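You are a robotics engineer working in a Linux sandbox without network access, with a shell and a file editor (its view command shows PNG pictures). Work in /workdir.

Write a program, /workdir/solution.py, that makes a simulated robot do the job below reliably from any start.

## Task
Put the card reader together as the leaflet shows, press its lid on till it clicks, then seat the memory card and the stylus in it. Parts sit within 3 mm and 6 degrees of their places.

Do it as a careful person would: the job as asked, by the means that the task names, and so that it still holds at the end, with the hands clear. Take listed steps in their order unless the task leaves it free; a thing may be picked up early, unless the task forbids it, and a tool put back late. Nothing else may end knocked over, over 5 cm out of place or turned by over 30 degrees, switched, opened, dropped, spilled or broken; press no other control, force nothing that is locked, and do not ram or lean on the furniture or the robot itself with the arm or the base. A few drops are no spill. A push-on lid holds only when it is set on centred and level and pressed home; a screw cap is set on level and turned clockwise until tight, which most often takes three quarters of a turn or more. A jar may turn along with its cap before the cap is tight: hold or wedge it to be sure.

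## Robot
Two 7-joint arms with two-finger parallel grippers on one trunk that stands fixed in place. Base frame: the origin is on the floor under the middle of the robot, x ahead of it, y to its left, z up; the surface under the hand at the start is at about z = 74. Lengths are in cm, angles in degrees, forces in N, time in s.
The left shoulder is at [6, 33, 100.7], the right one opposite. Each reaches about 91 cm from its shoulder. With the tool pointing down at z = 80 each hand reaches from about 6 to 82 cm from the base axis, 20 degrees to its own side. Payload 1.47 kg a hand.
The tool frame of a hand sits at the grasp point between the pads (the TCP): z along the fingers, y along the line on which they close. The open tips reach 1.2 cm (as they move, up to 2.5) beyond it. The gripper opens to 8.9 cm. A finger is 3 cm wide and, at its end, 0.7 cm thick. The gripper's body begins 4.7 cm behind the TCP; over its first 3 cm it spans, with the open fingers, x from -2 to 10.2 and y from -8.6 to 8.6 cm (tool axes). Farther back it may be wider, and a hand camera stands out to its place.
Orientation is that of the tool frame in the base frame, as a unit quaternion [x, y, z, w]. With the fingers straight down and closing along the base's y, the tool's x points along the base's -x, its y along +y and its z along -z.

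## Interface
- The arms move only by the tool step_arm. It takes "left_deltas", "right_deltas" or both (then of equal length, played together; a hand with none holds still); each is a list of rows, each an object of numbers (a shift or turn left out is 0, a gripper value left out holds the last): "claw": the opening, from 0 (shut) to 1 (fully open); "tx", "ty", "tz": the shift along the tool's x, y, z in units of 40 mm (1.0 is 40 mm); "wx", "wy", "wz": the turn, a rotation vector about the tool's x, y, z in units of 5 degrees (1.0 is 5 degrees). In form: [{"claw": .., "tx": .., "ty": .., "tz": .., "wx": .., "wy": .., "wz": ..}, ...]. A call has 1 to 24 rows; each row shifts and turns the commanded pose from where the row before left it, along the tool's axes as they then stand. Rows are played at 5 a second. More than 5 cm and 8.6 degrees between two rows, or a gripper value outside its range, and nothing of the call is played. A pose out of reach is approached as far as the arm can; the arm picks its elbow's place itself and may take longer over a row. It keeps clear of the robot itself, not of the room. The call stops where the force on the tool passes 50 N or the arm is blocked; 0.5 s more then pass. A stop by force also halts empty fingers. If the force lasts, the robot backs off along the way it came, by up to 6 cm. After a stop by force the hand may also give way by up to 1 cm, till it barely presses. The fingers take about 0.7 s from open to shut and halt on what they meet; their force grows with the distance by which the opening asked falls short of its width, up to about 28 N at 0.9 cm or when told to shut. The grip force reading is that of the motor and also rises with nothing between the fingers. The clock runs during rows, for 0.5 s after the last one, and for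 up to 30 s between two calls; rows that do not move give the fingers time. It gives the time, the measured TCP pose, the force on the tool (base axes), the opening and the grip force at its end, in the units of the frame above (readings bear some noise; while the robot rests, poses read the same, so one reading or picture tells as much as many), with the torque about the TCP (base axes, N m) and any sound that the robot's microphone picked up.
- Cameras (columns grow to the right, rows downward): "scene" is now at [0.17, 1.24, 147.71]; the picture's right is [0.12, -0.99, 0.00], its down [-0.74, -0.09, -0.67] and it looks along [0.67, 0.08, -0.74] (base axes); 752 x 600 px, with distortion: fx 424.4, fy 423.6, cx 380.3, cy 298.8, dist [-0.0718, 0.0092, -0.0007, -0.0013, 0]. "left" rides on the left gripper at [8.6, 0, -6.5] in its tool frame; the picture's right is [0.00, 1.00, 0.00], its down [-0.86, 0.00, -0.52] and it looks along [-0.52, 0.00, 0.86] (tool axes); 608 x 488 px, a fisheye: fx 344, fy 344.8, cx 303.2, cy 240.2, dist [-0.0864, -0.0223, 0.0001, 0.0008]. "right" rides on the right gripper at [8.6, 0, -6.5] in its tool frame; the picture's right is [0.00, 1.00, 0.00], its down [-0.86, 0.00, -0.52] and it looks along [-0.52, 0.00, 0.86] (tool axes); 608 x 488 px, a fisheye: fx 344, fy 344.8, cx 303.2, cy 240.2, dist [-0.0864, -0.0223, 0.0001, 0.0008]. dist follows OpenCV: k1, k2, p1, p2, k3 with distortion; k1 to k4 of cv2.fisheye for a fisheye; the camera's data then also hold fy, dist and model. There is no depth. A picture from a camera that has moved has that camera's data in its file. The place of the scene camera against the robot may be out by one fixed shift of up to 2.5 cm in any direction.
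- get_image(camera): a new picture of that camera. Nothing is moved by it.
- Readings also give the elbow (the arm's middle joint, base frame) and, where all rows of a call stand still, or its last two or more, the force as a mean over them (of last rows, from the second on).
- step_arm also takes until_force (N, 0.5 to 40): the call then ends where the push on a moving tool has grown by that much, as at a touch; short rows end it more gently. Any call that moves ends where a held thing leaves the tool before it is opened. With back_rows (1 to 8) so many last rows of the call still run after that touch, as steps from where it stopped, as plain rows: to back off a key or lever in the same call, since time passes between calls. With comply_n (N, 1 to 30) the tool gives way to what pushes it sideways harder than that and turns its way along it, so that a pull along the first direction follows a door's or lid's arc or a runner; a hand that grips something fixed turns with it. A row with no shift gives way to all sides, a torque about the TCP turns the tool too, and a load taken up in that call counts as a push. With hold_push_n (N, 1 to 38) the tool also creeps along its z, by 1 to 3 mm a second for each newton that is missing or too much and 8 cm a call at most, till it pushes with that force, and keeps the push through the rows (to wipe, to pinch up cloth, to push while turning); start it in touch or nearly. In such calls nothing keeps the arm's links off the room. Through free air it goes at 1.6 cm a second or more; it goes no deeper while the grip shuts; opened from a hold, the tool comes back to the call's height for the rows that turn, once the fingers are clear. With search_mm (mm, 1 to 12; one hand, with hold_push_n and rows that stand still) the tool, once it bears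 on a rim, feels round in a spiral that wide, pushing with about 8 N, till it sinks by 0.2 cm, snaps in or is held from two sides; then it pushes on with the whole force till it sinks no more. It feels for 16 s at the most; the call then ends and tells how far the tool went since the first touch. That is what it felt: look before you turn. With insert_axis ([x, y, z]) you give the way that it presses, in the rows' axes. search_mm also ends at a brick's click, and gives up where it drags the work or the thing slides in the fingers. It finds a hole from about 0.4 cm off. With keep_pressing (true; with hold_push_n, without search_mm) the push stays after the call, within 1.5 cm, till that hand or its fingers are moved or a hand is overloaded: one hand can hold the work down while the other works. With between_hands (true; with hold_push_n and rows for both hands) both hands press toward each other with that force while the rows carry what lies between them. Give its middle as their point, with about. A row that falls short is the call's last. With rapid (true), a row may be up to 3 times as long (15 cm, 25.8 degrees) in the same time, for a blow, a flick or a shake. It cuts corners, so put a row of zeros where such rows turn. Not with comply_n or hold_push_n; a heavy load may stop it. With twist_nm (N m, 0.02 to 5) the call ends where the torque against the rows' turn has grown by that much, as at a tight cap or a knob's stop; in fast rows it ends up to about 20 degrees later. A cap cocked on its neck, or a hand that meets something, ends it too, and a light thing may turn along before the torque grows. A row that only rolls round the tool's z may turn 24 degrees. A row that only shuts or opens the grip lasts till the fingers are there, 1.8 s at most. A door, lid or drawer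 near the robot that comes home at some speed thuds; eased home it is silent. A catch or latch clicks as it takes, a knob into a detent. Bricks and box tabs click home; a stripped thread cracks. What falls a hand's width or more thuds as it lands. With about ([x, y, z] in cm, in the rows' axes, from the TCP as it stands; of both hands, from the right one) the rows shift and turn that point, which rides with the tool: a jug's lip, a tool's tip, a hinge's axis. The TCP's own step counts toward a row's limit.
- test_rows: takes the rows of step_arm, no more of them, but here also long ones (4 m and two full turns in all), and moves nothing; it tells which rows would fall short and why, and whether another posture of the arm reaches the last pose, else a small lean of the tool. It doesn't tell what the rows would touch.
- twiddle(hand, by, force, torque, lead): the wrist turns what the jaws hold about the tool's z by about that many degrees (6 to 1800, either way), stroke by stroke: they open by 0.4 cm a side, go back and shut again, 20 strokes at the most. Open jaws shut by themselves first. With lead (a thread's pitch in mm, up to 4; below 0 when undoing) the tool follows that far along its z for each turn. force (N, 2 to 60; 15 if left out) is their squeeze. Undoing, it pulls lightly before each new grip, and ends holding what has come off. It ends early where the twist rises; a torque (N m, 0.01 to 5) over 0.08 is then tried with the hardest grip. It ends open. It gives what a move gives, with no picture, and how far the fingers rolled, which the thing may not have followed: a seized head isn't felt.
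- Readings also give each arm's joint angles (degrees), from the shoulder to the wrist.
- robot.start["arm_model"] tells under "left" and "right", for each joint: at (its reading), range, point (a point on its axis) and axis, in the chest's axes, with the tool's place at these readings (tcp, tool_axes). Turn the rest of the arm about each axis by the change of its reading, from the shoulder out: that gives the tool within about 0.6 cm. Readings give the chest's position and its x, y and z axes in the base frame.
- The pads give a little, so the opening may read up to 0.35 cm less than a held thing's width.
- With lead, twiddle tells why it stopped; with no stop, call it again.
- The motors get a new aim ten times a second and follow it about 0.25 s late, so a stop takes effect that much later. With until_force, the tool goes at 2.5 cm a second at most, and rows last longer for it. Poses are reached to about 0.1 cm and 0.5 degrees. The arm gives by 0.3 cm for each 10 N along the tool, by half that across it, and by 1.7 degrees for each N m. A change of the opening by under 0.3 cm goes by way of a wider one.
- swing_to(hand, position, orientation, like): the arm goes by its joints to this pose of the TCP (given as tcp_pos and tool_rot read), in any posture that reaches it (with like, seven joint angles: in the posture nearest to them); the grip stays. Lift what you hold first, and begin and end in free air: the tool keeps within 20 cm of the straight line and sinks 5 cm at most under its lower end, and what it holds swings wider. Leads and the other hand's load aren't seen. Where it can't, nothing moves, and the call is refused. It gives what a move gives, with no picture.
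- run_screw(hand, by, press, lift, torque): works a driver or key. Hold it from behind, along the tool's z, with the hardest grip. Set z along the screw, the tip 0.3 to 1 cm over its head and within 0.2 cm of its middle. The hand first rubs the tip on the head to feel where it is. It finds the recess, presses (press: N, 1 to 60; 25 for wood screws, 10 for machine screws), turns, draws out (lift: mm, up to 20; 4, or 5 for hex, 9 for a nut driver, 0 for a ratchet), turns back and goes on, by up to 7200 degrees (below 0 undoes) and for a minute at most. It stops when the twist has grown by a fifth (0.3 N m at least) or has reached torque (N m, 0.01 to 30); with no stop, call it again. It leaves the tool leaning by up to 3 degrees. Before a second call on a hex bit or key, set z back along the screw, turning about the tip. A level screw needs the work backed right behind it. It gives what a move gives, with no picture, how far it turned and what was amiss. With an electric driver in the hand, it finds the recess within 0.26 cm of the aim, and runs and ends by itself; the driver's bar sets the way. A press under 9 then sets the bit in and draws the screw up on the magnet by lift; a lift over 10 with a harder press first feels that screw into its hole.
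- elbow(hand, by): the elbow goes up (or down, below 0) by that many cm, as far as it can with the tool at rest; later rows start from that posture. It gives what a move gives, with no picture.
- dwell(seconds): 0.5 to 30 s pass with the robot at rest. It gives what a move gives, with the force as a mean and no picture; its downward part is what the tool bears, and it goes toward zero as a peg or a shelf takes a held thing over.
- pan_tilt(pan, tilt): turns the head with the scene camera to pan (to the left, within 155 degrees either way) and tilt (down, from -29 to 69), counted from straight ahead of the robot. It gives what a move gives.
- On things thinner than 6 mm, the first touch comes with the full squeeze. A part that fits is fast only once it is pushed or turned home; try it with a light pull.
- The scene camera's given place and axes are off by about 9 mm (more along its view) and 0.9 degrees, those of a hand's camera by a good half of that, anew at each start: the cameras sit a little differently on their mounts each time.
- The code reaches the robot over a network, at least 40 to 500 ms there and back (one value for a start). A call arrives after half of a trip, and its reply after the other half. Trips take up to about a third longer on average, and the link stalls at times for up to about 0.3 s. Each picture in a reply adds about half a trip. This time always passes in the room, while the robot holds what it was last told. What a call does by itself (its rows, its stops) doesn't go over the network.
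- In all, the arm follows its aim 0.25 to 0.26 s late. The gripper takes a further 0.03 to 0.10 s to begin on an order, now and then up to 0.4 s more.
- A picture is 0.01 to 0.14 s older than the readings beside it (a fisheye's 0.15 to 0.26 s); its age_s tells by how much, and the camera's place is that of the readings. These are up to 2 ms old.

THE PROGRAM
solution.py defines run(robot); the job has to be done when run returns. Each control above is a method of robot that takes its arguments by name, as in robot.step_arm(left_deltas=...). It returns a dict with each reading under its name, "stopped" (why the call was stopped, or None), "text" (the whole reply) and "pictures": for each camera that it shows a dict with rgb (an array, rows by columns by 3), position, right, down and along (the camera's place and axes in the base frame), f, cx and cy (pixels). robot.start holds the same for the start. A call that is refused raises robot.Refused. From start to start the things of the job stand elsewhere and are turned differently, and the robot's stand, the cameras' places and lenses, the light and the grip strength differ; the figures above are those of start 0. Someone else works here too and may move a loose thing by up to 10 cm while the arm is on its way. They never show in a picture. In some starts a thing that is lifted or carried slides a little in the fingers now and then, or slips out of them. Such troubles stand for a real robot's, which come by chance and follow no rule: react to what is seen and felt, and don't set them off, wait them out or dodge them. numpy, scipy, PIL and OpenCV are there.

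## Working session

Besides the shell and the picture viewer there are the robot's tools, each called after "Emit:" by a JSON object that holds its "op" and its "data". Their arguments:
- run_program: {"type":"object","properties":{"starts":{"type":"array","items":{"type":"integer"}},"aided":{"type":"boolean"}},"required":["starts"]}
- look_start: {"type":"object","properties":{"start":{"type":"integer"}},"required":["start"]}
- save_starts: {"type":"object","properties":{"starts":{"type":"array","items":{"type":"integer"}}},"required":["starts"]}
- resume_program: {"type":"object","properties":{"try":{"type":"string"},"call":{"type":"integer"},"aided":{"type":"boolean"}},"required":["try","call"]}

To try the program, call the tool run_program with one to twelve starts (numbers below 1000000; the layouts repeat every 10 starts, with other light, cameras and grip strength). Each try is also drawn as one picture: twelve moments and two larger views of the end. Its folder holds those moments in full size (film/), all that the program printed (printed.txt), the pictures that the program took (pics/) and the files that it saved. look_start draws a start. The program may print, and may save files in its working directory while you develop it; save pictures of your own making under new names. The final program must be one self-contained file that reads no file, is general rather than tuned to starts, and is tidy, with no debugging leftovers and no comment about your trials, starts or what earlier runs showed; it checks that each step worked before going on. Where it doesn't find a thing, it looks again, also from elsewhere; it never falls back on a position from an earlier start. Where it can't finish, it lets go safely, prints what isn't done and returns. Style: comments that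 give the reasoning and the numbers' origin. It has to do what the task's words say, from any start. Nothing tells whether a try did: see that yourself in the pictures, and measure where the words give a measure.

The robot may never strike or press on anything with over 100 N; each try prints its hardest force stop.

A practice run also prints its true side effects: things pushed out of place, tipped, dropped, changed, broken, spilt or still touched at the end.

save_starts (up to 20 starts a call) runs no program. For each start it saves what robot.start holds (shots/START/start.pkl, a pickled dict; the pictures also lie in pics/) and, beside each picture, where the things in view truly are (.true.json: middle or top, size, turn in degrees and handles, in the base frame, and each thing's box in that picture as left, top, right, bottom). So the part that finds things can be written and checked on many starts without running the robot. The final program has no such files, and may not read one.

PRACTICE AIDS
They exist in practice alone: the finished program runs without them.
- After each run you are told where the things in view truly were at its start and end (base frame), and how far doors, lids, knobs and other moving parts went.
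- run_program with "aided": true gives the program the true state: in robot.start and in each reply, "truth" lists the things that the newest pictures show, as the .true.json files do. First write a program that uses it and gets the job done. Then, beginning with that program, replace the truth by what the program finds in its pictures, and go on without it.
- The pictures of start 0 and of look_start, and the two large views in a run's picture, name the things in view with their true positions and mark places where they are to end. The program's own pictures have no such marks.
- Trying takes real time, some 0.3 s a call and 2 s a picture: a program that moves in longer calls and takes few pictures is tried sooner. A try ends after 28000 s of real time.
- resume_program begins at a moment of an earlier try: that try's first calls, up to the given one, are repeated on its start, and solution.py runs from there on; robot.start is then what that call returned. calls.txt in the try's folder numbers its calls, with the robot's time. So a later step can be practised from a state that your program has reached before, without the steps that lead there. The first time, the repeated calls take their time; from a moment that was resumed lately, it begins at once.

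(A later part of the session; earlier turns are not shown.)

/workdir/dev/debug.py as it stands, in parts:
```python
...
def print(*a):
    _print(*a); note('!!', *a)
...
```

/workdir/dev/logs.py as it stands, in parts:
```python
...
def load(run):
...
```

```bash
cd /workdir; cat src/35_finding.py
```

```text
# ---------------------------------------------------------------------------
# Finding things: blobs of the right colour say where, edges say how it lies.
# ---------------------------------------------------------------------------
FLAT = [3, 3, 0.01, 0.01, 0.01, 20]  # slack of a thing that rests on the table
ROUND = ('sleeve', 'button', 'pipe')
REVERSIBLE = ('sleeve', 'pipe')  # both ends are alike
HOLDERS = ('stand', 'rack', 'cradle', 'card holder')
# A right fit finds 0.5 to 0.9 of its edges, down to 0.3 under glare; a wrong one 0.1 to 0.35.
SURE, SEEN, GLIMPSED = 0.6, 0.42, 0.3

# Hue (degrees), saturation and brightness against the table, with a margin round
# what the parts show in light and shade.
LOOKS = {
    'battery': ((195, 240), (0.28, 1), (0.3, 9)),
    'board': ((95, 145), (0.17, 1), (0.3, 1.3)),
    'pipe': ((136, 165), (0.2, 1), (0.4, 9)),
    'button': ((-15, 9), (0.42, 1), (0.4, 9)),
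    'sleeve': ((29, 60), (0.25, 1), (0.3, 9)),
    'card': ((31, 60), (0.3, 1), (0.4, 9)),
    'stylus': ((-60, 300), (0, 0.45), (0, 0.42)),
    'lid': ((-60, 300), (0, 0.16), (1.27, 9)),
    'shell': ((-60, 300), (0, 0.2), (0.3, 0.8)),
    **dict.fromkeys(HOLDERS, ((9, 28), (0.3, 1), (0.25, 9))),
}

# The ways a thing can come to rest on the table, the likeliest first.
RESTS = {name: [np.eye(3)] for name in SHAPES}
RESTS.update({name: [np.eye(3), ry(90)] for name in ROUND})
RESTS['button'] += [rx(180)]
RESTS['battery'] += [rx(90), ry(90), rx(180), rx(-90), ry(-90)]
RESTS['card'] = [rx(-90), ry(90), rx(90), ry(-90)]
RESTS['stylus'] = [rx(90), rx(180), rx(-90)]
# Turns that leave a part the same.
SYMMETRIES = {name: [np.eye(4)] for name in SHAPES}
SYMMETRIES.update({name: [pose(rot=rz(a)) for a in range(0, 360, 15)] for name in ROUND})
# Ways to stand that need something to lean on.
PROPPED = {'card': [np.eye(3)], 'stylus': [np.eye(3)] + [rx(90) @ rz(a) for a in (45, 90, 135)]}


def resting(name, rot, xy):
    """The pose in which a thing, so turned, rests on the table with its middle at xy."""
    shape = SHAPES[name]
    centre = rot @ shape.centre
    return pose([xy[0] - centre[0], xy[1] - centre[1], TABLE - (shape.corners @ rot[2]).min()], rot)


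def centre_of(name, p):
    return apply(p, SHAPES[name].centre)


def end_over_end(name, p):
    return p @ pose(2 * SHAPES[name].centre, rx(180))


def laid_flat(name, p):
    """The pose at rest on the table that is within the error of measurement of p, or None."""
    rot, centre = p[:3, :3], centre_of(name, p)
    if name in ROUND and abs(rot[2, 2]) < 0.5:  # on its side, any side is as good as another
        rot = rot @ rz(heading(-rot[2]))
    for rest, turn in itertools.product(RESTS[name], SYMMETRIES[name]):
        top = rot @ turn[:3, :3] @ rest[2]
        flat = resting(name, least_turn(top, UP) @ rot, centre)
        tolerance = max(6, 18 / SHAPES[name].radius)  # for small things, 3 mm at their ends
        if angle_between(top, UP) < tolerance and centre[2] - centre_of(name, flat)[2] < 0.3:
            return flat
    return None


def scene_of(things, without=()):
    return [(SHAPES[name], p) for name, p in things.items() if name not in without]


def within_work_area(points):
    """Ahead of the robot, and not much beyond the reach of its hands."""
    x, y = points[..., 0], points[..., 1]
    return (x > 25) & (np.abs(y) < 58) & (np.hypot(x, y) < 95)


def grid(reach_x, reach_y, step, heights=(0.0,)):
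    """Points round the origin, in level layers."""
    x, y = (np.arange(-round(r / step), round(r / step) + 1) * step for r in (reach_x, reach_y))
    return np.stack(np.meshgrid(x, y, heights), -1).reshape(-1, 3)


def shift_scores(view, shape, p, shifts, others=(), gap=2.0):
    """For each shift of a pose, the share of the shape's edges that the picture bears out."""
    outline = Outline(view, shape, p, others, most=110)
    if len(outline.points) < 10:
        return np.zeros(len(shifts))
    uv = view.project(apply(p, outline.points) + shifts[:, None])
    step = (view.sample(uv + gap * outline.across, view.tones)
            - view.sample(uv - gap * outline.across, view.tones))
    share = outline.response(step) / (0.1 + 0.5 * outline.expected)
    return (np.clip(share, -0.3, 1) * view.inside(uv)).mean(1)


def best_pose(views, shape, poses, shifts, others=(), gap=2.0, toll=0.0):
    """The best score among all these poses and shifts, and that pose.

    toll is taken off the score for each cm from the first pose, which wins a near tie so.
    """
    best = (-np.inf, None)
    for p in poses:
        scores = np.mean([shift_scores(v, shape, p, shifts, others, gap) for v in views], 0)
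        scores -= toll * (norm(shifts, 1) + shape.apart(p, poses[0]))
        if scores.max() > best[0]:
            best = (scores.max(), shifted(p, shifts[scores.argmax()]))
    return best


def blobs(view, name, things):
    """Patches of a thing's colour that no known thing explains: place and area (cm2) of each."""
    smooth = cv2.blur(view.image, (2, 2))
    hue, saturation, value = cv2.split(cv2.cvtColor(smooth, cv2.COLOR_RGB2HSV))
    if name == 'shell':  # grey on grey: it is only darker than the table right beside it
        around = cv2.medianBlur(np.clip(100 * value, 1, 255).astype(np.uint8), 121)
        value = 100 * value / around
    mask = np.ones(hue.shape, bool)
    for channel, (low, high) in zip(((hue + 60) % 360 - 60, saturation, value), LOOKS[name]):
        mask &= (channel >= low) & (channel <= high)
    uv = np.argwhere(mask)[:, ::-1].astype(float)
    uv = uv[view.inside(uv, 8)]
    uv = uv[within_work_area(view.on_level(uv, TABLE + 1))]
    _, expected, which = look_through(view, scene_of(things, [name]) + view.hand, view.rays(uv))
    fresh = which < 0
    if name not in HOLDERS + ('shell',):
        # A part may lie in front of a known thing, where the colour is more like the part's.
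        seen = view.tones[uv[:, 1].astype(int), uv[:, 0].astype(int)]
        own = tones(0.8 * np.array(SHAPES[name].solids[-(name == 'stylus')].colour))
        theirs = np.nan_to_num(tones(expected))
        odd = [norm((seen - tone) * [0.5, 1, 1], 1) for tone in (own, theirs)]
        plain = np.flatnonzero([other != 'leaflet' for other in things if other != name])
        fresh |= (odd[0] < odd[1]) & np.isin(which, plain)
    u, v = uv[fresh].astype(int).T
    mask = np.zeros(hue.shape, np.uint8)
    mask[v, u] = 1
    mask = cv2.morphologyEx(mask, cv2.MORPH_CLOSE, np.ones((9, 9) if name == 'shell' else (3, 3)))
    mask = cv2.morphologyEx(mask, cv2.MORPH_OPEN, np.ones((5, 5) if name == 'stylus' else (3, 3)))
    _, _, stats, middles = cv2.connectedComponentsWithStats(mask)
    found = []
    for area, uv in zip(stats[1:, cv2.CC_STAT_AREA], middles[1:]):
        at = view.on_level(uv, TABLE + 1)
        found.append((uv, area * (norm(at - view.eye) / view.focal[0]) ** 2))
    return found


def sharpest(views, point, things, name, count=3):
    """The views that see a point from nearest, with nothing but low things in the way."""
    tall = [(SHAPES[n], things[n]) for n in ('leaflet', 'stand') if n in things and n != name]

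    def distance(view):
        to = point - view.eye
        around = unit(to + grid(1, 1, 1) * min(SHAPES[name].radius, 3))
        hidden = look_through(view, tall + view.hand, around)[0] < norm(to) - 1
        hidden |= ~view.inside(view.project(view.eye + around), 10)
        return norm(to) * (1 + 2 * hidden.mean()) if hidden.mean() < 0.7 else np.inf

    ranked = sorted((distance(v), i) for i, v in enumerate(views))
    return [views[i] for d, i in ranked[:count] if d < 1.8 * ranked[0][0]]


def measure(name, p, views, things, reaches=(5, 3, 2, 1.5)):
    """Fits a thing freely; if it turns out to rest on the table, again as resting on it."""
    shape, others = SHAPES[name], scene_of(things, [name])
    guess = Guess(shape, p, [1, 1, 0.5, 8, 8, 10] if len(views) > 1 else [1, 1, 0.1, 2, 2, 10])
    fit([guess], views, reaches, others)
    in_shell = name in SEATS and 'shell' in things and (
        np.abs(apply(inverse(things['shell']), guess.centre)[:2]) < [4.5, 2.5]).all()
    if not in_shell and laid_flat(name, guess.pose) is not None:
        flat = Guess(shape, laid_flat(name, guess.pose), FLAT)
        fit([flat], views, reaches[1:], others)
        if flat.agreement > 0.85 * guess.agreement or flat.centre[2] > guess.centre[2] + 0.1:
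            guess = flat
    sunk = TABLE - apply(guess.pose, shape.corners)[:, 2].min()
    guess.agreement *= np.clip(1.3 - sunk, 0, 1)  # by more than 3 mm, that can't be so
    return guess


def measure_with_marks(name, p, views, things, reaches=(5, 3, 2, 1.5)):
    """Measures a thing and puts it the right way round."""
    guess = measure(name, p, views, things, reaches)
    p = right_way_round(name, guess.pose, views, scene_of(things, [name]))
    if name == 'card' and not np.allclose(p, guess.pose):  # the label's edges are part of its fit
        return measure(name, p, views, things, reaches)
    guess.pose = p
    return guess


def right_way_round(name, p, views, others):
    """Of two poses with the same outline, the one that the marks on the part bear out."""
    if name in REVERSIBLE:
        return p if p[2, 2] >= 0 else end_over_end(name, p)
    test = {'battery': with_print_on_top, 'button': with_bore_at_foot, 'card': with_label_in_front,
            'stylus': with_screws_behind}
    return test[name](p, views, others) if name in test else p


def in_plain_sight(view, points, others):
    """Which of these points nothing hides from a view, apart from the thing that they are on."""
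    points = points.reshape(-1, 3)
    to = points - view.eye
    clear = look_through(view, others + view.hand, unit(to))[0] > norm(to, 1)
    return clear & view.inside(view.project(points))


def likeliest_turn(name, p, merit):
    """Of the four poses of a block that have one outline, the one with the greatest merit."""
    turns = [p, yawed(p, 180)]
    turns += [end_over_end(name, q) for q in turns]
    # Where the pictures tell nothing, it stays as it was, or at least the same end up.
    return turns[np.argmax([merit(q) + bonus for q, bonus in zip(turns, (0.03, 0.02, 0, 0))])]


def with_print_on_top(p, views, others):
    """The battery's pose, with its print on top and reading the same way as the lid's."""
    # The strokes of "3.7 V", in half millimetres.
    strokes = ([(2, 10), (5, 11), (7, 10), (6, 7), (8, 5), (5, 3), (2, 4)], [(10, 4), (11, 3)],
               [(13, 11), (19, 11), (15, 3)], [(24, 11), (28, 3), (32, 11)])
    text = cv2.polylines(np.zeros((15, 35), np.float32), [np.array(s) for s in strokes], False, 1)
    text = cv2.GaussianBlur(text, (0, 0), 1.2)

    def merit(q):
        total, face = 0.0, apply(q, grid(1.0, 0.55, 0.05, [1.8])).reshape(23, 41, 3)
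        for view in views:
            facing = view.facing(face[11, 20], q[:3, 2])
            if facing > 0.35 and in_plain_sight(view, face[::11, ::5], others).all():
                red = view.colours_at(face)[..., 0].copy()
                # The print correlates by 0.6 to 0.9 (0.15 less if reversed), a bare face by 0.2.
                likeness = cv2.matchTemplate(red, text, cv2.TM_CCOEFF_NORMED).max()
                total += facing ** 2 * (likeness - 0.4)
        return total

    return likeliest_turn('battery', p, merit)


def with_screws_behind(p, views, others):
    """The stylus's pose, with the screws of its head behind and the print on its top in front."""
    vote = 0.0
    corners = [apply(p, grid(0.36, 0.2, 0.04) + [0.52 * s, 0.72 * s, 6.9]) for s in (-1, 1)]
    for view in views:
        facing = view.facing(corners[0].mean(0), p[:3, 2])
        if facing > 0.33 and in_plain_sight(view, np.array(corners)[:, ::8], others).all():
            # The corner with the white print varies 2 to 10 times as much as a bare one.
            spread = [np.ptp(np.percentile(view.colours_at(corner).mean(-1), (15, 85)))
                      for corner in corners]
            vote += facing * np.log((spread[0] + 0.03) / (spread[1] + 0.03))
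    x, z = np.meshgrid(np.linspace(-1, 1, 41), np.linspace(5.75, 6.75, 21))
    screws = np.hypot(np.abs(x) - 0.7, z - 6.45) < 0.24
    for view, side in itertools.product(views, (1, -1)):
        face = apply(p, np.stack([x, np.full_like(x, side), z], -1))
        facing = view.facing(face[10, 20], side * p[:3, 1])
        near = norm(view.eye - face[10, 20]) < 27  # farther off, a screw is under 6 pixels wide
        if facing > 0.6 and near and in_plain_sight(view, face[::5, ::5], others).all():
            light = np.log(view.colours_at(face).mean(-1) + 0.05)
            light -= np.median(light, 0)  # takes out the seam, which runs up the face
            marks = (cv2.GaussianBlur(light, (0, 0), 1) - cv2.GaussianBlur(light, (0, 0), 4)) ** 2
            # Screws stand out against the rest of the face by a factor of 3 to 9, grain by under 2.
            ratio = np.sqrt(marks[screws].mean() / (np.median(marks) + 1e-4))
            vote += side * facing * np.log(ratio / 2.1)
    return p if vote > -0.3 else yawed(p, 180)


def with_bore_at_foot(p, views, others):
    """The button's pose, with its bore, and the seam 5.5 mm from that end, at its foot."""
    def unevenness(q):
        end = apply(q, grid(0.27, 0.27, 0.045, [2.2]))
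        light = [view.colours_at(end)[..., 0] for view in views
                 if view.facing(q[:3, 3], q[:3, 2]) > 0.5
                 and in_plain_sight(view, end[::6], others).all()]
        return min((patch.std() / patch.mean() for patch in light), default=0)

    def seam(q):
        strength = []
        for view in views:
            eye = apply(inverse(q), view.eye)
            around = np.radians(heading(eye) + np.linspace(-45, 45, 19))
            z, around = np.meshgrid(np.linspace(0.3, 0.8, 21), around, indexing='ij')
            points = apply(q, np.stack([0.64 * np.cos(around), 0.64 * np.sin(around), z], -1))
            seen = in_plain_sight(view, points[10], others)
            if seen.mean() > 0.5:
                light = view.colours_at(points)[:, seen, 0]
                # A line 1 mm darker or lighter than both its sides, within 1.5 mm of its place.
                ridge = 2 * light[4:-4] - light[:-8] - light[8:]
                strength.append(np.abs(ridge / light[4:-4]).mean(1).max() / norm(eye))
        return sum(strength)

    other = end_over_end('button', p)
    if abs(p[2, 2]) < 0.7:
        return other if seam(other) > 1.1 * seam(p) else p
    upright, upside_down = sorted((p, other), key=lambda q: -q[2, 2])
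    # The plain end is even within 3 %; with the bore in it, it varies by about 10 %.
    return upside_down if unevenness(upright) > 0.065 else upright


def with_label_in_front(p, views, others):
    """The card's pose, with its label at the top in front and its contacts at the foot behind."""
    x, z = np.meshgrid(np.linspace(-0.85, 0.85, 35), np.linspace(0.25, 0.6, 4))

    def merit(q):
        total = 0.0
        for view in views:
            facing = view.facing(centre_of('card', q), q[:3, 1])
            ends = [apply(q, np.stack([x, np.full_like(x, 0.1 * np.sign(facing)), h], -1))
                    for h in (z, 3.2 - z)]
            seen = [in_plain_sight(view, end[:, ::4], others).mean() for end in ends]
            foot, top = (view.colours_at(end) for end in ends)
            if facing < -0.2 and seen[1] > 0.9:
                # The share of yellow is about 0.7 on the bare card and 0.1 on the label.
                total -= facing * (0.4 - np.median(tones(top)[..., 2]))
            elif facing > 0.5 and min(seen) > 0.9:
                stripes = [np.diff(tones(end)[..., 0], axis=1).std() for end in (foot, top)]
                total += facing * 0.1 * np.clip(np.log(stripes[0] / stripes[1]), -1, 1)
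        return total

    return likeliest_turn('card', p, merit)


def identify(name, view, uv, views, things):
    """The best fit of a thing to a blob, over all the ways in which it may lie there."""
    shape, others = SHAPES[name], scene_of(things, [name])
    views = sharpest(views, view.on_level(uv, TABLE + 1), things, name)
    leeway = 0.25 + 0.35 * shape.radius
    starts = []
    # Of two rests with the same outline, one will do: the marks tell them apart afterwards.
    distinct = {'stylus': 2, 'battery': 3, 'button': 2, 'card': 2}.get(name)
    for rest in RESTS[name][:distinct] + PROPPED.get(name, []):
        # Turn in steps that move the thing's ends by half a centimetre.
        yaws = np.arange(0, 360, min(30, np.degrees(0.5 / shape.radius)))
        if name in HOLDERS or name == 'battery' or name in ROUND:
            yaws = yaws[yaws < (1 if name in ROUND and abs(rest[2, 2]) > 0.5 else 180)]
        # The stylus's blob is its head.
        mark = [0, 0, 5.7] if name == 'stylus' else shape.centre
        poses = [resting(name, rz(yaw) @ rest, [0, 0]) for yaw in yaws]
        poses = [shifted(p, view.on_level(uv, apply(p, mark)[2]) - apply(p, mark)) for p in poses]
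        starts.append(best_pose([view], shape, poses, grid(leeway, leeway, 0.22), others))
    fits = []
    for score, p in starts:
        if score < 0.75 * max(s for s, _ in starts) or not views:
            continue
        if name not in HOLDERS:
            # It may lie on something: try it higher up along the line of sight, and tipped.
            ray = view.eye - centre_of(name, p)
            higher = np.outer(np.arange(0, 4, 0.15), ray / ray[2])
            p = climb(name, best_pose(views, shape, [p], higher, others)[1], views, others)
        fits.append(measure_with_marks(name, p, views, things))
    return max(fits, key=lambda g: g.agreement, default=None)


def climb(name, p, views, others):
    """Tips and shifts a pose step by step, for as long as the pictures bear it out better."""
    turns = np.radians(np.vstack([grid(11, 11, 11), 11 * UP, -11 * UP]))
    nearby = grid(0.4, 0.4, 0.2, (-0.25, 0, 0.25, 0.5))
    best = -np.inf
    for _ in range(5):
        tipped = [nudged(p, np.r_[0, 0, 0, turn], centre_of(name, p)) for turn in turns]
        score, q = best_pose(views, SHAPES[name], tipped, nearby, others)
        if score < best + 0.01:
            break
        best, p = score, q
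    return p


# Area in cm2 of each thing's blob as the hands see it from above and aslant.
AREAS = {'battery': 8, 'board': 14, 'pipe': 2.3, 'button': 3, 'sleeve': 2.6, 'card': 3, 'stylus': 7,
         'lid': 55, 'shell': 45, 'stand': 30, 'rack': 28, 'card holder': 10, 'cradle': 15}


def find(name, views, things):
    """Looks for a thing all over these views. Returns its best fit, or None."""
    if name == 'card' and 'card holder' in things:  # the likeliest place first
        p = with_label_in_front(raised(things['card holder'], 0.4), views, scene_of(things, [name]))
        near = sharpest(views, centre_of(name, p), things, name)
        guess = measure(name, p, near, things) if near else None
        if guess and guess.agreement > 0.52:
            return guess
    leads = []
    for view in views:
        for uv, area in blobs(view, name, things):
            odd = abs(np.log(area / AREAS[name]))
            if odd < 1.5:
                distance = norm(view.on_level(uv, TABLE + 1) - view.eye)
                leads.append((odd + distance / 20, view, uv))
    fits, tried = [], []
    for _, view, uv in sorted(leads, key=lambda lead: lead[0]):
        at = view.on_level(uv, TABLE + 1)
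        if len(tried) < 6 and sum(norm(at - other) < 3 for other in tried) < 2:
            tried.append(at)
            guess = identify(name, view, uv, views, things)
            if guess is not None and guess.agreement > GLIMPSED:
                fits.append(guess)
                if guess.agreement > (0.7 if name in ROUND else 0.52):
                    break
    return max(fits, key=lambda g: g.agreement, default=None)


def find_leaflet(view):
    """The leaflet's pose from the scene picture; it stands behind the parts, facing the robot."""
    # Its print, up to 30 pixels wide here, is painted over so that only the outline is left.
    view.show(cv2.morphologyEx(cv2.blur(view.image, (3, 3)), cv2.MORPH_CLOSE, np.ones((31, 31))))
    shape, poses = SHAPES['leaflet'], [pose([80, 0, TABLE], rz(yaw)) for yaw in range(-144, -30, 6)]
    p = best_pose([view], shape, poses, grid(30, 44, 2.0), gap=7)[1]
    # The camera's height may be 3 cm out, so the sheet's size tells its distance, not its foot.
    shifts = grid(14, 6, 0.8, np.arange(-4, 4.1, 0.8))
    score, p = best_pose([view], shape, [yawed(p, a) for a in range(-6, 7, 2)], shifts, gap=3)
    return raised(p, TABLE - p[2, 3]) if score > 0.3 else None


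def refine_leaflet(p, views):
    """The scene camera's place may be 2.5 cm out; the hands' pictures tell better."""
    shape, guesses = SHAPES['leaflet'], []
    for turn in range(-8, 9, 2):
        start = best_pose(views, shape, [yawed(p, turn)], grid(7, 7, 0.4), gap=4, toll=0.003)[1]
        guesses.append(Guess(shape, start, FLAT))
        fit(guesses[-1:], views, (10, 6, 3, 2), most=200)
    return max(guesses, key=lambda guess: guess.agreement).pose
```

```bash
cd /workdir; awk '$2>740 && $2<900 {printf "%s:%s:%s ", $1,$2,substr($4,1,4)}' runs/027_start49565/calls.txt; echo; python - <<'E'
import glob,os,json
F=sorted(glob.glob('/workdir/runs/027_start49565/pics/*.png'))
G=[l.split() for l in open('/workdir/runs/027_start49565/calls.txt') if 'get_image' in l]
F=F[3:]
print(len(F),len(G))
for f,g in zip(F,G):
    if 700<float(g[1])<930: print(os.path.basename(f),g[:2],json.load(open(f[:-4]+'.json'))['position'])
E
cat dev/logs.py; cat dev/offs.py | head -30; cat runs/027_start4310/pics/032_right.json
```

```text
331:740.1:get_ 332:742.7:step 333:743.8:step 334:746.3:step 335:747.4:step 336:749.9:step 337:751.6:step 338:753.1:step 339:758.8:step 340:761.3:step 341:761.5:get_ 342:764.8:step 343:766.3:step 344:768.5:step 345:770.0:step 346:770.2:get_ 347:782.2:step 348:784.7:step 349:784.9:get_ 350:787.0:step 351:787.1:get_ 352:789.2:step 353:789.4:get_ 354:792.1:step 355:793.2:step 356:794.3:step 357:796.8:step 358:798.9:step 359:800.6:step 360:802.1:step 361:808.1:step 362:811.4:step 363:817.0:step 364:817.2:get_ 365:817.5:get_ 366:821.8:step 367:827.4:step 368:828.7:step 369:830.6:step 370:832.3:step 371:834.4:step 372:836.0:step 373:836.1:get_ 374:836.5:get_ 375:847.1:step 376:852.8:step 377:856.1:step 378:856.3:get_ 379:858.4:step 380:858.6:get_ 381:860.6:step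 382:860.9:get_ 383:863.6:step 384:864.7:step 385:867.2:step 386:868.7:step 387:870.2:step 388:874.7:step 389:875.8:step 390:876.7:step 391:877.8:step 392:878.7:step 393:883.5:step 394:887.4:step 395:887.6:get_ 396:890.1:step 397:890.3:get_ 398:892.7:step 399:892.9:get_ 
143 143
361_left.png ['319', '701.2'] [49.52, 11.77, 94.14]
363_left.png ['321', '704.5'] [39.52, 5.93, 94.0]
366_right.png ['324', '713.9'] [49.28, -0.08, 93.82]
370_left.png ['327', '735.5'] [46.63, -11.43, 84.34]
372_left.png ['329', '737.8'] [40.85, -5.66, 84.54]
374_left.png ['331', '740.1'] [46.54, -5.66, 84.32]
384_left.png ['341', '761.5'] [52.85, 25.4, 81.47]
389_left.png ['346', '770.2'] [52.92, 25.66, 83.79]
393_left.png ['349', '784.9'] [52.08, 24.1, 90.32]
395_left.png ['351', '787.1'] [55.45, 18.05, 91.21]
397_left.png ['353', '789.4'] [50.42, 21.17, 91.25]
408_left.png ['364', '817.2'] [45.82, 19.45, 79.79]
409_right.png ['365', '817.5'] [60.47, -11.29, 88.42]
418_left.png ['373', '836.1'] [44.76, 14.39, 83.68]
419_right.png ['374', '836.5'] [60.46, -11.29, 88.42]
423_left.png ['378', '856.3'] [44.44, -11.33, 91.5]
425_left.png ['380', '858.6'] [37.34, -12.07, 91.66]
427_left.png ['382', '860.9'] [42.38, -14.99, 91.78]
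441_right.png ['395', '887.6'] [48.52, -7.14, 93.91]
443_right.png ['397', '890.3'] [38.89, -13.35, 93.99]
445_right.png ['399', '892.9'] [48.89, -18.95, 93.99]
448_left.png ['402', '913.4'] [48.27, 31.99, 97.98]
450_left.png ['404', '916.7'] [47.94, 7.92, 97.96]
452_left.png ['406', '920.0'] [72.21, 10.24, 98.05]
455_left.png ['408', '923.3'] [72.16, 34.26, 98.04]
from tools import *
def load(run):
    L=pickle.load(open(f'/workdir/runs/{run}/log.pkl','rb'));V={};C={};last=None
    class Lazy(dict):
        def __getitem__(s,n):
            e=dict.__getitem__(s,n)
            if isinstance(e,View): return e
            d=e[1];g=d['given']
            v=View(dict(rgb=cv2.imdecode(d['rgb'],1),right=g[:3,0],down=g[:3,1],along=g[:3,2],position=g[:3,3],f=d['focal'][0],fy=d['focal'][1],cx=d['middle'][0],cy=d['middle'][1],dist=d['dist'],model='fisheye'),Mount(d['error']))
            v.tool=d['tool'];v.side=d['side'];v.n=d['n'];v.things=e[2];v.load=e[3];v.hand=[]
            if len(e)>4: v.seated,v.lost=e[4],e[5]
            for y,p in d['hand']:
                o=round(2*(y-1.42),2);v.hand+=[(finger_shape(o),p),(knuckle_shape(o),p)]
            v.truth={NAMES.get(t['name'],t['name']):t for t in C[n][4].get('truth') or []}
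            s[n]=v;return v
    V=Lazy()
    for e in L:
        if e[0]=='view': dict.__setitem__(V,e[1]['n'],e)
        elif e[0]=='call': C[e[1]]=e
    return V,C
def raw(v): return np.ascontiguousarray(v.rgb[::-1,::-1,::-1])
def tcp_of(c,side): r=c[4];return pose(r[side+'_tcp_pos'],Rotation.from_quat(r[side+'_tool_rot']).as_matrix())
def dstr(a, b):
    d = inverse(a) @ b
    return 'mm%s deg%s' % (np.round(10 * d[:3, 3], 1), np.round(turn_vector(d[:3, :3]), 1))
def label(im,t): cv2.putText(im,str(t),(4,16),0,.55,(0,0,255),2);return im
import re,glob,sys,numpy as np
np.set_printoptions(precision=1,suppress=True)
def vec(s): return np.array(s.split(),float)
rows=[]
for run in sorted(r for a in sys.argv[2:] for r in glob.glob(f'/workdir/runs/{a}*')):
    name=None
    for l in open(run+'/notes.txt'):
        m=re.match(r'\[(\d+)\] plan (\w+) .*\(\'(\w+)\', \'w([\d.]+).*tilt (\d+)->(\d+).*goal \[.*\] y(\S+)',l)
        if m: name,side,w,tilt,gy=m[2],m[3],m[4],m[6],m[7]
        m=re.search(r'watcher \[(.*?)\] tool y \[(.*?)\]',l)
        if m: ty=vec(m[2])
        m=re.search(r'fit sight (.*)',l)
        if m: ft=m[1]
        m=re.search(r'\[(\d+)\]  sight held mm\[(.*?)\] deg\[(.*?)\].*home \[(.*?)\]',l)
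        if m: call=m[1];home=vec(m[4]);held=vec(m[2]);deg=vec(m[3]);n=0
        if 'until_force' in l and name: n=n+1 if 'home' in dir() else 0
        m=re.search(r'inserted at \[(.*?)\]',l)
        if m and name==sys.argv[1]:
            d=10*(vec(m[1])-home); rows.append(d)
            print(run[-12:],call,side[0],'w',w,'tilt',tilt,'gy',gy,'ty',ty[:2],'n',n,'off',d,'held',held,deg,ft)
print(np.mean(rows,0),np.std(rows,0))
{"position": [67.98, 0.35, 87.83], "right": [0.9893, -0.146, -0.0017], "down": [-0.1244, -0.8486, 0.5142], "along": [-0.0765, -0.5085, -0.8577], "f": 344.0, "cx": 303.2, "cy": 240.2, "fy": 344.8, "dist": [-0.0864, -0.0223, 0.0001, 0.0008], "model": "fisheye", "age_s": 0.193}
```

```bash
cd /workdir; cat src/40_arm.py
```

```text
# ---------------------------------------------------------------------------
# Room for the hand, and the reach of the arm
# ---------------------------------------------------------------------------
class Relief:
    """The height of all that stands on the table, on a grid of 1 mm.

    It is also kept widened by 1.5, 4.5 and 10 mm: for the least room that a
    finger needs, for ample room, and for the coarser points on the hand's body.
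    """
    CORNER, CELL, SIZE = np.array([10.0, -75.0]), 0.1, (1500, 1150)

    def __init__(self, things, without=()):
        layers = []
        for shape, p in scene_of(things, without):
            for solid in shape.solids:
                a, b = apply(p, solid.edges[:, 0]), apply(p, solid.edges[:, 1])
                points = np.vstack([a + share * (b - a) for share in np.linspace(0, 1, 25)])
                z = points[:, 2]
                levels = np.linspace(z.min(), z.max(), min(25, int(np.ptp(z) / 0.2) + 2))
                layers += [(top, cv2.convexHull(self.cells(points[z >= low])))
                           for low, top in zip(levels, levels[1:])]
        self.bare = np.full(self.SIZE, TABLE, np.float32)
        for top, outline in sorted(layers, key=lambda layer: layer[0]):
            cv2.fillConvexPoly(self.bare, outline, top)
        self.tight, self.ample, self.wide = (
            cv2.dilate(self.bare, cv2.getStructuringElement(cv2.MORPH_ELLIPSE, (n, n)))
            for n in (3, 9, 21))

    def cells(self, points):
        cells = np.round((points[..., :2] - self.CORNER) / self.CELL).astype(np.int32)
        return np.clip(cells, 0, np.array(self.SIZE[::-1], np.int32) - 1)

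    def room(self, heights, poses, points):
        """For each pose, how far the lowest of the points stays above what is under it."""
        least = np.zeros(len(poses))
        for i in range(0, len(poses), 500):
            some = poses[i:i + 500].astype(np.float32)
            world = points.astype(np.float32) @ some[:, :3, :3].transpose(0, 2, 1)
            world += some[:, None, :3, 3]
            cells = self.cells(world)
            least[i:i + 500] = (world[..., 2] - heights[cells[..., 1], cells[..., 0]]).min(1)
        return least


def posture(shoulder, poses):
    """Stretch (cm), wrist bend and wrist twist (degrees) and wrist height for tool poses.

    From the arm's model: upper arm 29.8 cm, forearm 35.1 cm with its axis 12.7 degrees
    under it, and a wrist 24.7 cm behind the TCP and 7.6 cm beside the tool's axis. The
    elbow is taken to be straight above the line from shoulder to wrist.
    """
    x, z = poses[..., :3, 0], poses[..., :3, 2]
    behind = poses[..., :3, 3] - 24.7 * z - shoulder
    wrist = behind
    for _ in range(4):
        stretch = norm(wrist, -1)
        along = unit(wrist)
        under = unit(along * along[..., 2:] - UP)
        cosine = (stretch ** 2 + 35.1 ** 2 - 29.8 ** 2) / (2 * 35.1 * stretch)
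        droop = (np.arccos(np.clip(cosine, -1, 1)) + np.radians(12.7))[..., None]
        forearm = along * np.cos(droop) + under * np.sin(droop)
        beside = unit(forearm - z * (forearm * z).sum(-1, keepdims=True))
        wrist = behind - 7.6 * beside
    bend = np.degrees(np.arccos(np.clip((forearm * z).sum(-1), -1, 1)))
    # A wrist above the tool's axis that has flipped over counts as bent the other way.
    bend *= np.where((np.cross(forearm, z) * np.cross(along, -UP)).sum(-1) < -0.1, -1, 1)
    twist = np.degrees(np.arctan2(-(np.cross(beside, x) * z).sum(-1), (beside * x).sum(-1)))
    return norm(wrist, -1), bend, twist, wrist[..., 2] + shoulder[2]


def strain(shoulder, poses):
    """A cost for how near the arm is to its limits in these poses; beyond them it is infinite."""
    stretch, bend, twist, height = posture(shoulder, poses)
    # Straight, the arm spans 64.9 cm; the last joint stops at 175 degrees, and the arm's
    # own choice of elbow moves that by up to 20; at no bend the wrist locks.
    fine = (stretch < 64.0) & (np.abs(twist) < 158) & (bend > 20) & (bend < 150)
    fine &= (height > TABLE + 12) & (stretch > 25)
    cost = (np.maximum(stretch - 59, 0) / 5) ** 2 + (np.maximum(np.abs(twist) - 140, 0) / 25) ** 2
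    return np.where(fine, cost + (np.maximum(45 - bend, 0) / 25) ** 2, np.inf)


def attitude(yaw, lean=(0, 0, 0)):
    """The tool turned by yaw about the vertical, then leant by a rotation vector."""
    return spin(lean) @ rz(yaw) @ DOWN


def yaw_and_lean(p):
    lean = least_turn(-UP, p[:3, 2])
    return heading(-lean.T @ p[:3, 0]), turn_vector(lean)


def between(a, b, share):
    turn = turn_vector(b[:3, :3] @ a[:3, :3].T)
    return pose(a[:3, 3] + share * (b[:3, 3] - a[:3, 3]), spin(share * turn) @ a[:3, :3])


def line(a, b, step, turn_step=7.0):
    """Poses from a to b, evenly spaced."""
    shift, turn = norm(b[:3, 3] - a[:3, 3]), norm(turn_vector(b[:3, :3] @ a[:3, :3].T))
    count = max(1, int(np.ceil(max(shift / step, turn / turn_step))))
    return [between(a, b, share) for share in np.arange(1, count + 1) / count]


def leg(a, b, turn, pace, relief, points, upright=False):
    """Poses from a to b: up, across and down, so that the points clear all by 1.5 cm.

    upright: halfway, the tool points straight down.
    """
    (yaw0, lean0), (_, lean1) = yaw_and_lean(a), yaw_and_lean(b)
    start, shift, halfway = a[:3, 3], (b - a)[:3, 3], (lean0 + lean1) / 2 * (not upright)
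    leaning = 2 * max(norm(lean0 - halfway), norm(lean1 - halfway))
    count = int(max(norm(shift) / pace, (abs(turn) + leaning) / 7.5)) + 1
    leans = np.vstack([np.linspace(lean0, halfway, 3 * count, endpoint=False),
                       np.linspace(halfway, lean1, 3 * count + 1)])
    fine = np.array([pose(start + s * shift, attitude(yaw0 + s * turn, lean))
                     for s, lean in zip(np.linspace(0, 1, len(leans)), leans)])
    needed = fine[:, 2, 3] + 1.5 - relief.room(relief.wide, fine, points)
    path = fine[::6].copy()
    # A straight slope will do where it is clear all along; else the way is level.
    if (needed > fine[:, 2, 3]).any():
        path[:, 2, 3] = np.maximum(path[:, 2, 3], needed.max())
    return line(a, path[0], 2.5) + list(path[1:]) + line(path[-1], b, 1.5)


class Trouble(Exception):
    """A step went wrong in a way that calls for a new look and a new plan."""


class Arm:
    """One arm with its gripper and camera."""
    # With the second joint at 0, the first and third lie on one axis. There the arm can trade
    # turns between them almost without moving, so that is where it waits.
    HOME_JOINTS = [-32, 0, 0, 116, 0, 64, -90]

    def __init__(self, robot, side):
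        self.robot, self.side = robot, side
        self.sign = 1 if side == 'left' else -1
        self.home = pose([45.9, 57.9 * self.sign, 97.3], attitude(122 * self.sign))
        self.clicks = 0  # how many the microphone has picked up
        self.read(robot.start)
        self.aim = self.tcp.copy()  # rows add up on the commanded pose, which no reading gives
        chest = pose(robot.start['chest position'], np.transpose(robot.start['chest axes']))
        self.shoulder = apply(chest, robot.start['arm_model'][side]['point'][0])
        self.mount = Mount()
        given = View(robot.start['pictures'][side], self.mount).given
        self.camera_on_tool = pose((inverse(self.tcp) @ given)[:3, 3], ry(-31.05) @ rz(90))
        self.load = None  # the name of what it holds, and its pose in the tool's frame
        self.width = 0.0  # of what it holds, between the pads

    def read(self, reply):
        self.reply = reply
        self.tcp = pose(reply[f'{self.side}_tcp_pos'],
                        Rotation.from_quat(reply[f'{self.side}_tool_rot']).as_matrix())
        self.opening = float(np.clip(reply[f'{self.side}_grip_width'], 0, FULL_OPENING))
        self.joints = reply[f'{self.side}_joint angles']
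        self.twist = self.sign * self.joints[6]
        self.clicks += any(sound in reply.get('text', '') for sound in ('snap', 'click'))

    def play(self, poses, opening=None, **options):
        """Goes through the poses, one a row. Returns why it ended early or short, if it did."""
        steps = np.diff([p[:3] for p in [self.aim] + poses], axis=0)
        length = norm(steps * [20, 20, 20, 1], (1, 2)).sum()  # turns count at a lever of 20 cm
        for first in range(0, len(poses), 24):
            rows = []
            for p in poses[first:first + 24]:
                step = inverse(self.aim) @ p
                values = np.r_[step[:3, 3] / 4, turn_vector(step[:3, :3]) / 5]
                rows.append(dict(zip(('tx', 'ty', 'tz', 'wx', 'wy', 'wz'), values.tolist())))
                if opening is not None:
                    rows[-1]['claw'] = float(np.clip(opening / FULL_OPENING, 0, 1))
                self.aim = p
            self.read(self.robot.step_arm(**{f'{self.side}_deltas': rows}, **options))
            astray = (norm(self.tcp[:3, 3] - self.aim[:3, 3]) > 1.0
                      or norm(turn_vector(self.tcp[:3, :3].T @ self.aim[:3, :3])) > 4
                      or 'out of reach' in self.reply['text'])
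            if self.reply['stopped'] or astray or 'hold_push_n' in options:
                self.aim = self.tcp.copy()
                return self.reply['stopped'] or ('fell short' if astray else None)
        # By chance, long moves land up to 3 mm off and short ones about 0.6 mm. So it is
        # the short ones that tell a lasting gap between the commanded and the true pose.
        if 0.05 < length < 4.5:
            self.aim = between(self.aim, self.tcp, 0.6)
        return None

    def move(self, target, step=1.0, **options):
        return self.play(line(self.aim, target, step), **options)

    def settle(self, target, **options):
        """Makes up for what the last move has landed off its target by, down to 1 mm."""
        for _ in range(2):
            if norm(self.tcp[:3, 3] - target[:3, 3]) > 0.1:
                stopped = self.play([target] * 2, **options)
                if stopped:
                    return stopped
        return None

    def grip(self, opening):
        self.play([self.aim] * 3, opening)

    def holds(self):
        """The pads give, so that a held thing's width may read up to 0.35 cm short."""
        return self.opening > max(self.width - 0.45, 0.05)

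    def points(self, opening=None):
        """Points on the hand and on its load, while the fingers go to another opening."""
        widths = sorted([self.opening, self.opening if opening is None else opening])
        points = list(hand_points(*np.round(widths, 1)))
        if self.load:
            points.append(apply(self.load[1], SHAPES[self.load[0]].points[::3]))
        return np.vstack(points)

    def raise_elbow(self):
        with contextlib.suppress(self.robot.Refused):  # it is on top already
            self.read(self.robot.elbow(hand=self.side, by=30))

    def swing_home(self):
        """Goes home by the joints, which takes back the turns that they gather on their ways."""
        near = shifted(self.home, [0, -3 * self.sign, 0])  # a swing needs somewhere to go
        with contextlib.suppress(self.robot.Refused):  # then the old posture has to do
            self.read(self.robot.swing_to(
                hand=self.side, position=near[:3, 3].tolist(), like=self.HOME_JOINTS,
                orientation=Rotation.from_matrix(near[:3, :3]).as_quat().tolist()))
            self.aim = self.tcp.copy()

    def untangle(self):
        """With a joint at its stop: up and back into free air, easing the last joint, then home."""
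        for _ in range(10):
            x, _, z = self.aim[:3, 3]
            # A swing strays by up to 20 cm and sinks by up to 5 cm.
            if x < 55 and z > TABLE + 20:
                return self.swing_home()
            by = [-5 * (x > 54 and z > TABLE + 12), 0, 4 * (z < TABLE + 21)]
            self.move(yawed(shifted(self.aim, by), 8 * np.sign(self.twist)), 2)
        return None

    def travel(self, target, relief, opening=None):
        """Goes to a pose. An elbow that has swung aside brings the shoulder to its stops."""
        for remedy in (self.raise_elbow, self.untangle, self.raise_elbow, None):
            stopped = self.play(self.way_to(target, relief, opening), opening)
            if not stopped:
                if abs(self.joints[2]) > 60 and target is not self.home:
                    self.raise_elbow()
                return
            if 'held thing left' in stopped:
                raise Trouble('a part has slipped out of the fingers')
            if stopped != 'fell short' or not remedy:
                break
            remedy()
        raise Trouble(f'the {self.side} arm did not arrive ({stopped})')

    def way_to(self, target, relief, opening):
        """Poses that lead to a target over all that stands in the way."""
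        def swing(a, b):
            return heading(b - self.shoulder) - heading(a - self.shoulder)

        def toll(way):
            stretch, bend = posture(self.shoulder, np.array(way))[:2]
            # Where the wrist passes through straight it may flip, and the last joint with it.
            return max(p[2, 3] for p in way) + 100 * ((stretch > 64.4) | (bend < 20)).mean()

        start, end, points = self.aim[:3, 3], target[:3, 3], self.points(opening)
        (yaw0, lean0), (yaw1, lean1) = yaw_and_lean(self.aim), yaw_and_lean(target)
        pace = 3.0 if self.load else 4.2
        # Turn the way round that keeps the last joint off its stop.
        turn = posture(self.shoulder, target)[2] - self.twist + swing(start, end)
        turn += wrap(yaw1 - yaw0 - turn)
        way = leg(self.aim, target, turn, pace, relief, points)
        way = min(way, leg(self.aim, target, turn, pace, relief, points, True),
                  key=lambda option: toll(option) + 3 * (option is not way))
        if toll(way) > max(start[2], end[2]) + 8:
            # The camera would swing over something tall: draw back, and turn where there is room.
            near = np.array([46, (start[1] + end[1]) / 2, TABLE + 12])
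            first, last = swing(start, near), swing(near, end)
            stops = [self.aim, pose(near, attitude(yaw0 + first, lean0)),
                     pose(near, attitude(yaw1 - last, lean1)), target]
            detour = [p for a, b, by in zip(stops, stops[1:], (first, turn - first - last, last))
                      for p in leg(a, b, by, pace, relief, points)]
            way = min(way, detour, key=toll)
        return way + [target] * 2  # two rows more, to come to rest

    def look(self):
        """A picture from the hand's camera, with the fingers marked as hiding part of it."""
        view = View(self.robot.get_image(camera=self.side)['pictures'][self.side], self.mount)
        view.tool = view.given @ inverse(self.camera_on_tool)
        opening = round(self.opening, 2)
        view.hand = [(finger_shape(opening), view.tool), (knuckle_shape(opening), view.tool)]
        return view


def calibrate(views):
    """Finds how a hand's camera really sits, from its open fingers in these views."""
    # In the lightest pixels of all the pictures, only the fingers stay dark.
    view, mount = copy.copy(views[0]), views[0].mount
    view.show(np.max([v.image for v in views], 0))
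    fingers, view.hand = Guess(*view.hand[0], [0.001] * 6), view.hand[1:]
    axes = view.camera[:3, :3]
    shifts = grid(1.6, 1.6, 0.16, np.arange(-2.8, 2.9, 0.2))
    found = best_pose([view], fingers.shape, [fingers.pose], shifts @ axes.T, gap=4)[1]
    mount.error = mount.error @ pose((fingers.pose - found)[:3, 3] @ axes)
    # The fingers' model is rougher than the fit takes it to be, by about a factor of three.
    mount.certainty = fit([fingers], [view], (8, 4, 2, 2), mounts=[mount])[6:, 6:] / 9


def recalibrate(views, things):
    """Refines the cameras' seats and the things together: all pictures must agree on them."""
    guesses = {}
    for name in things.keys() - {'leaflet'}:
        flat = laid_flat(name, things[name])
        guesses[name] = (Guess(SHAPES[name], things[name], [1, 1, 1, 5, 5, 5]) if flat is None
                         else Guess(SHAPES[name], flat, FLAT))
    fit(list(guesses.values()), views, (4, 2, 1.5), scene_of(things, guesses),
        {view.mount: None for view in views}, 200)
    things.update({name: guess.pose for name, guess in guesses.items()})
```

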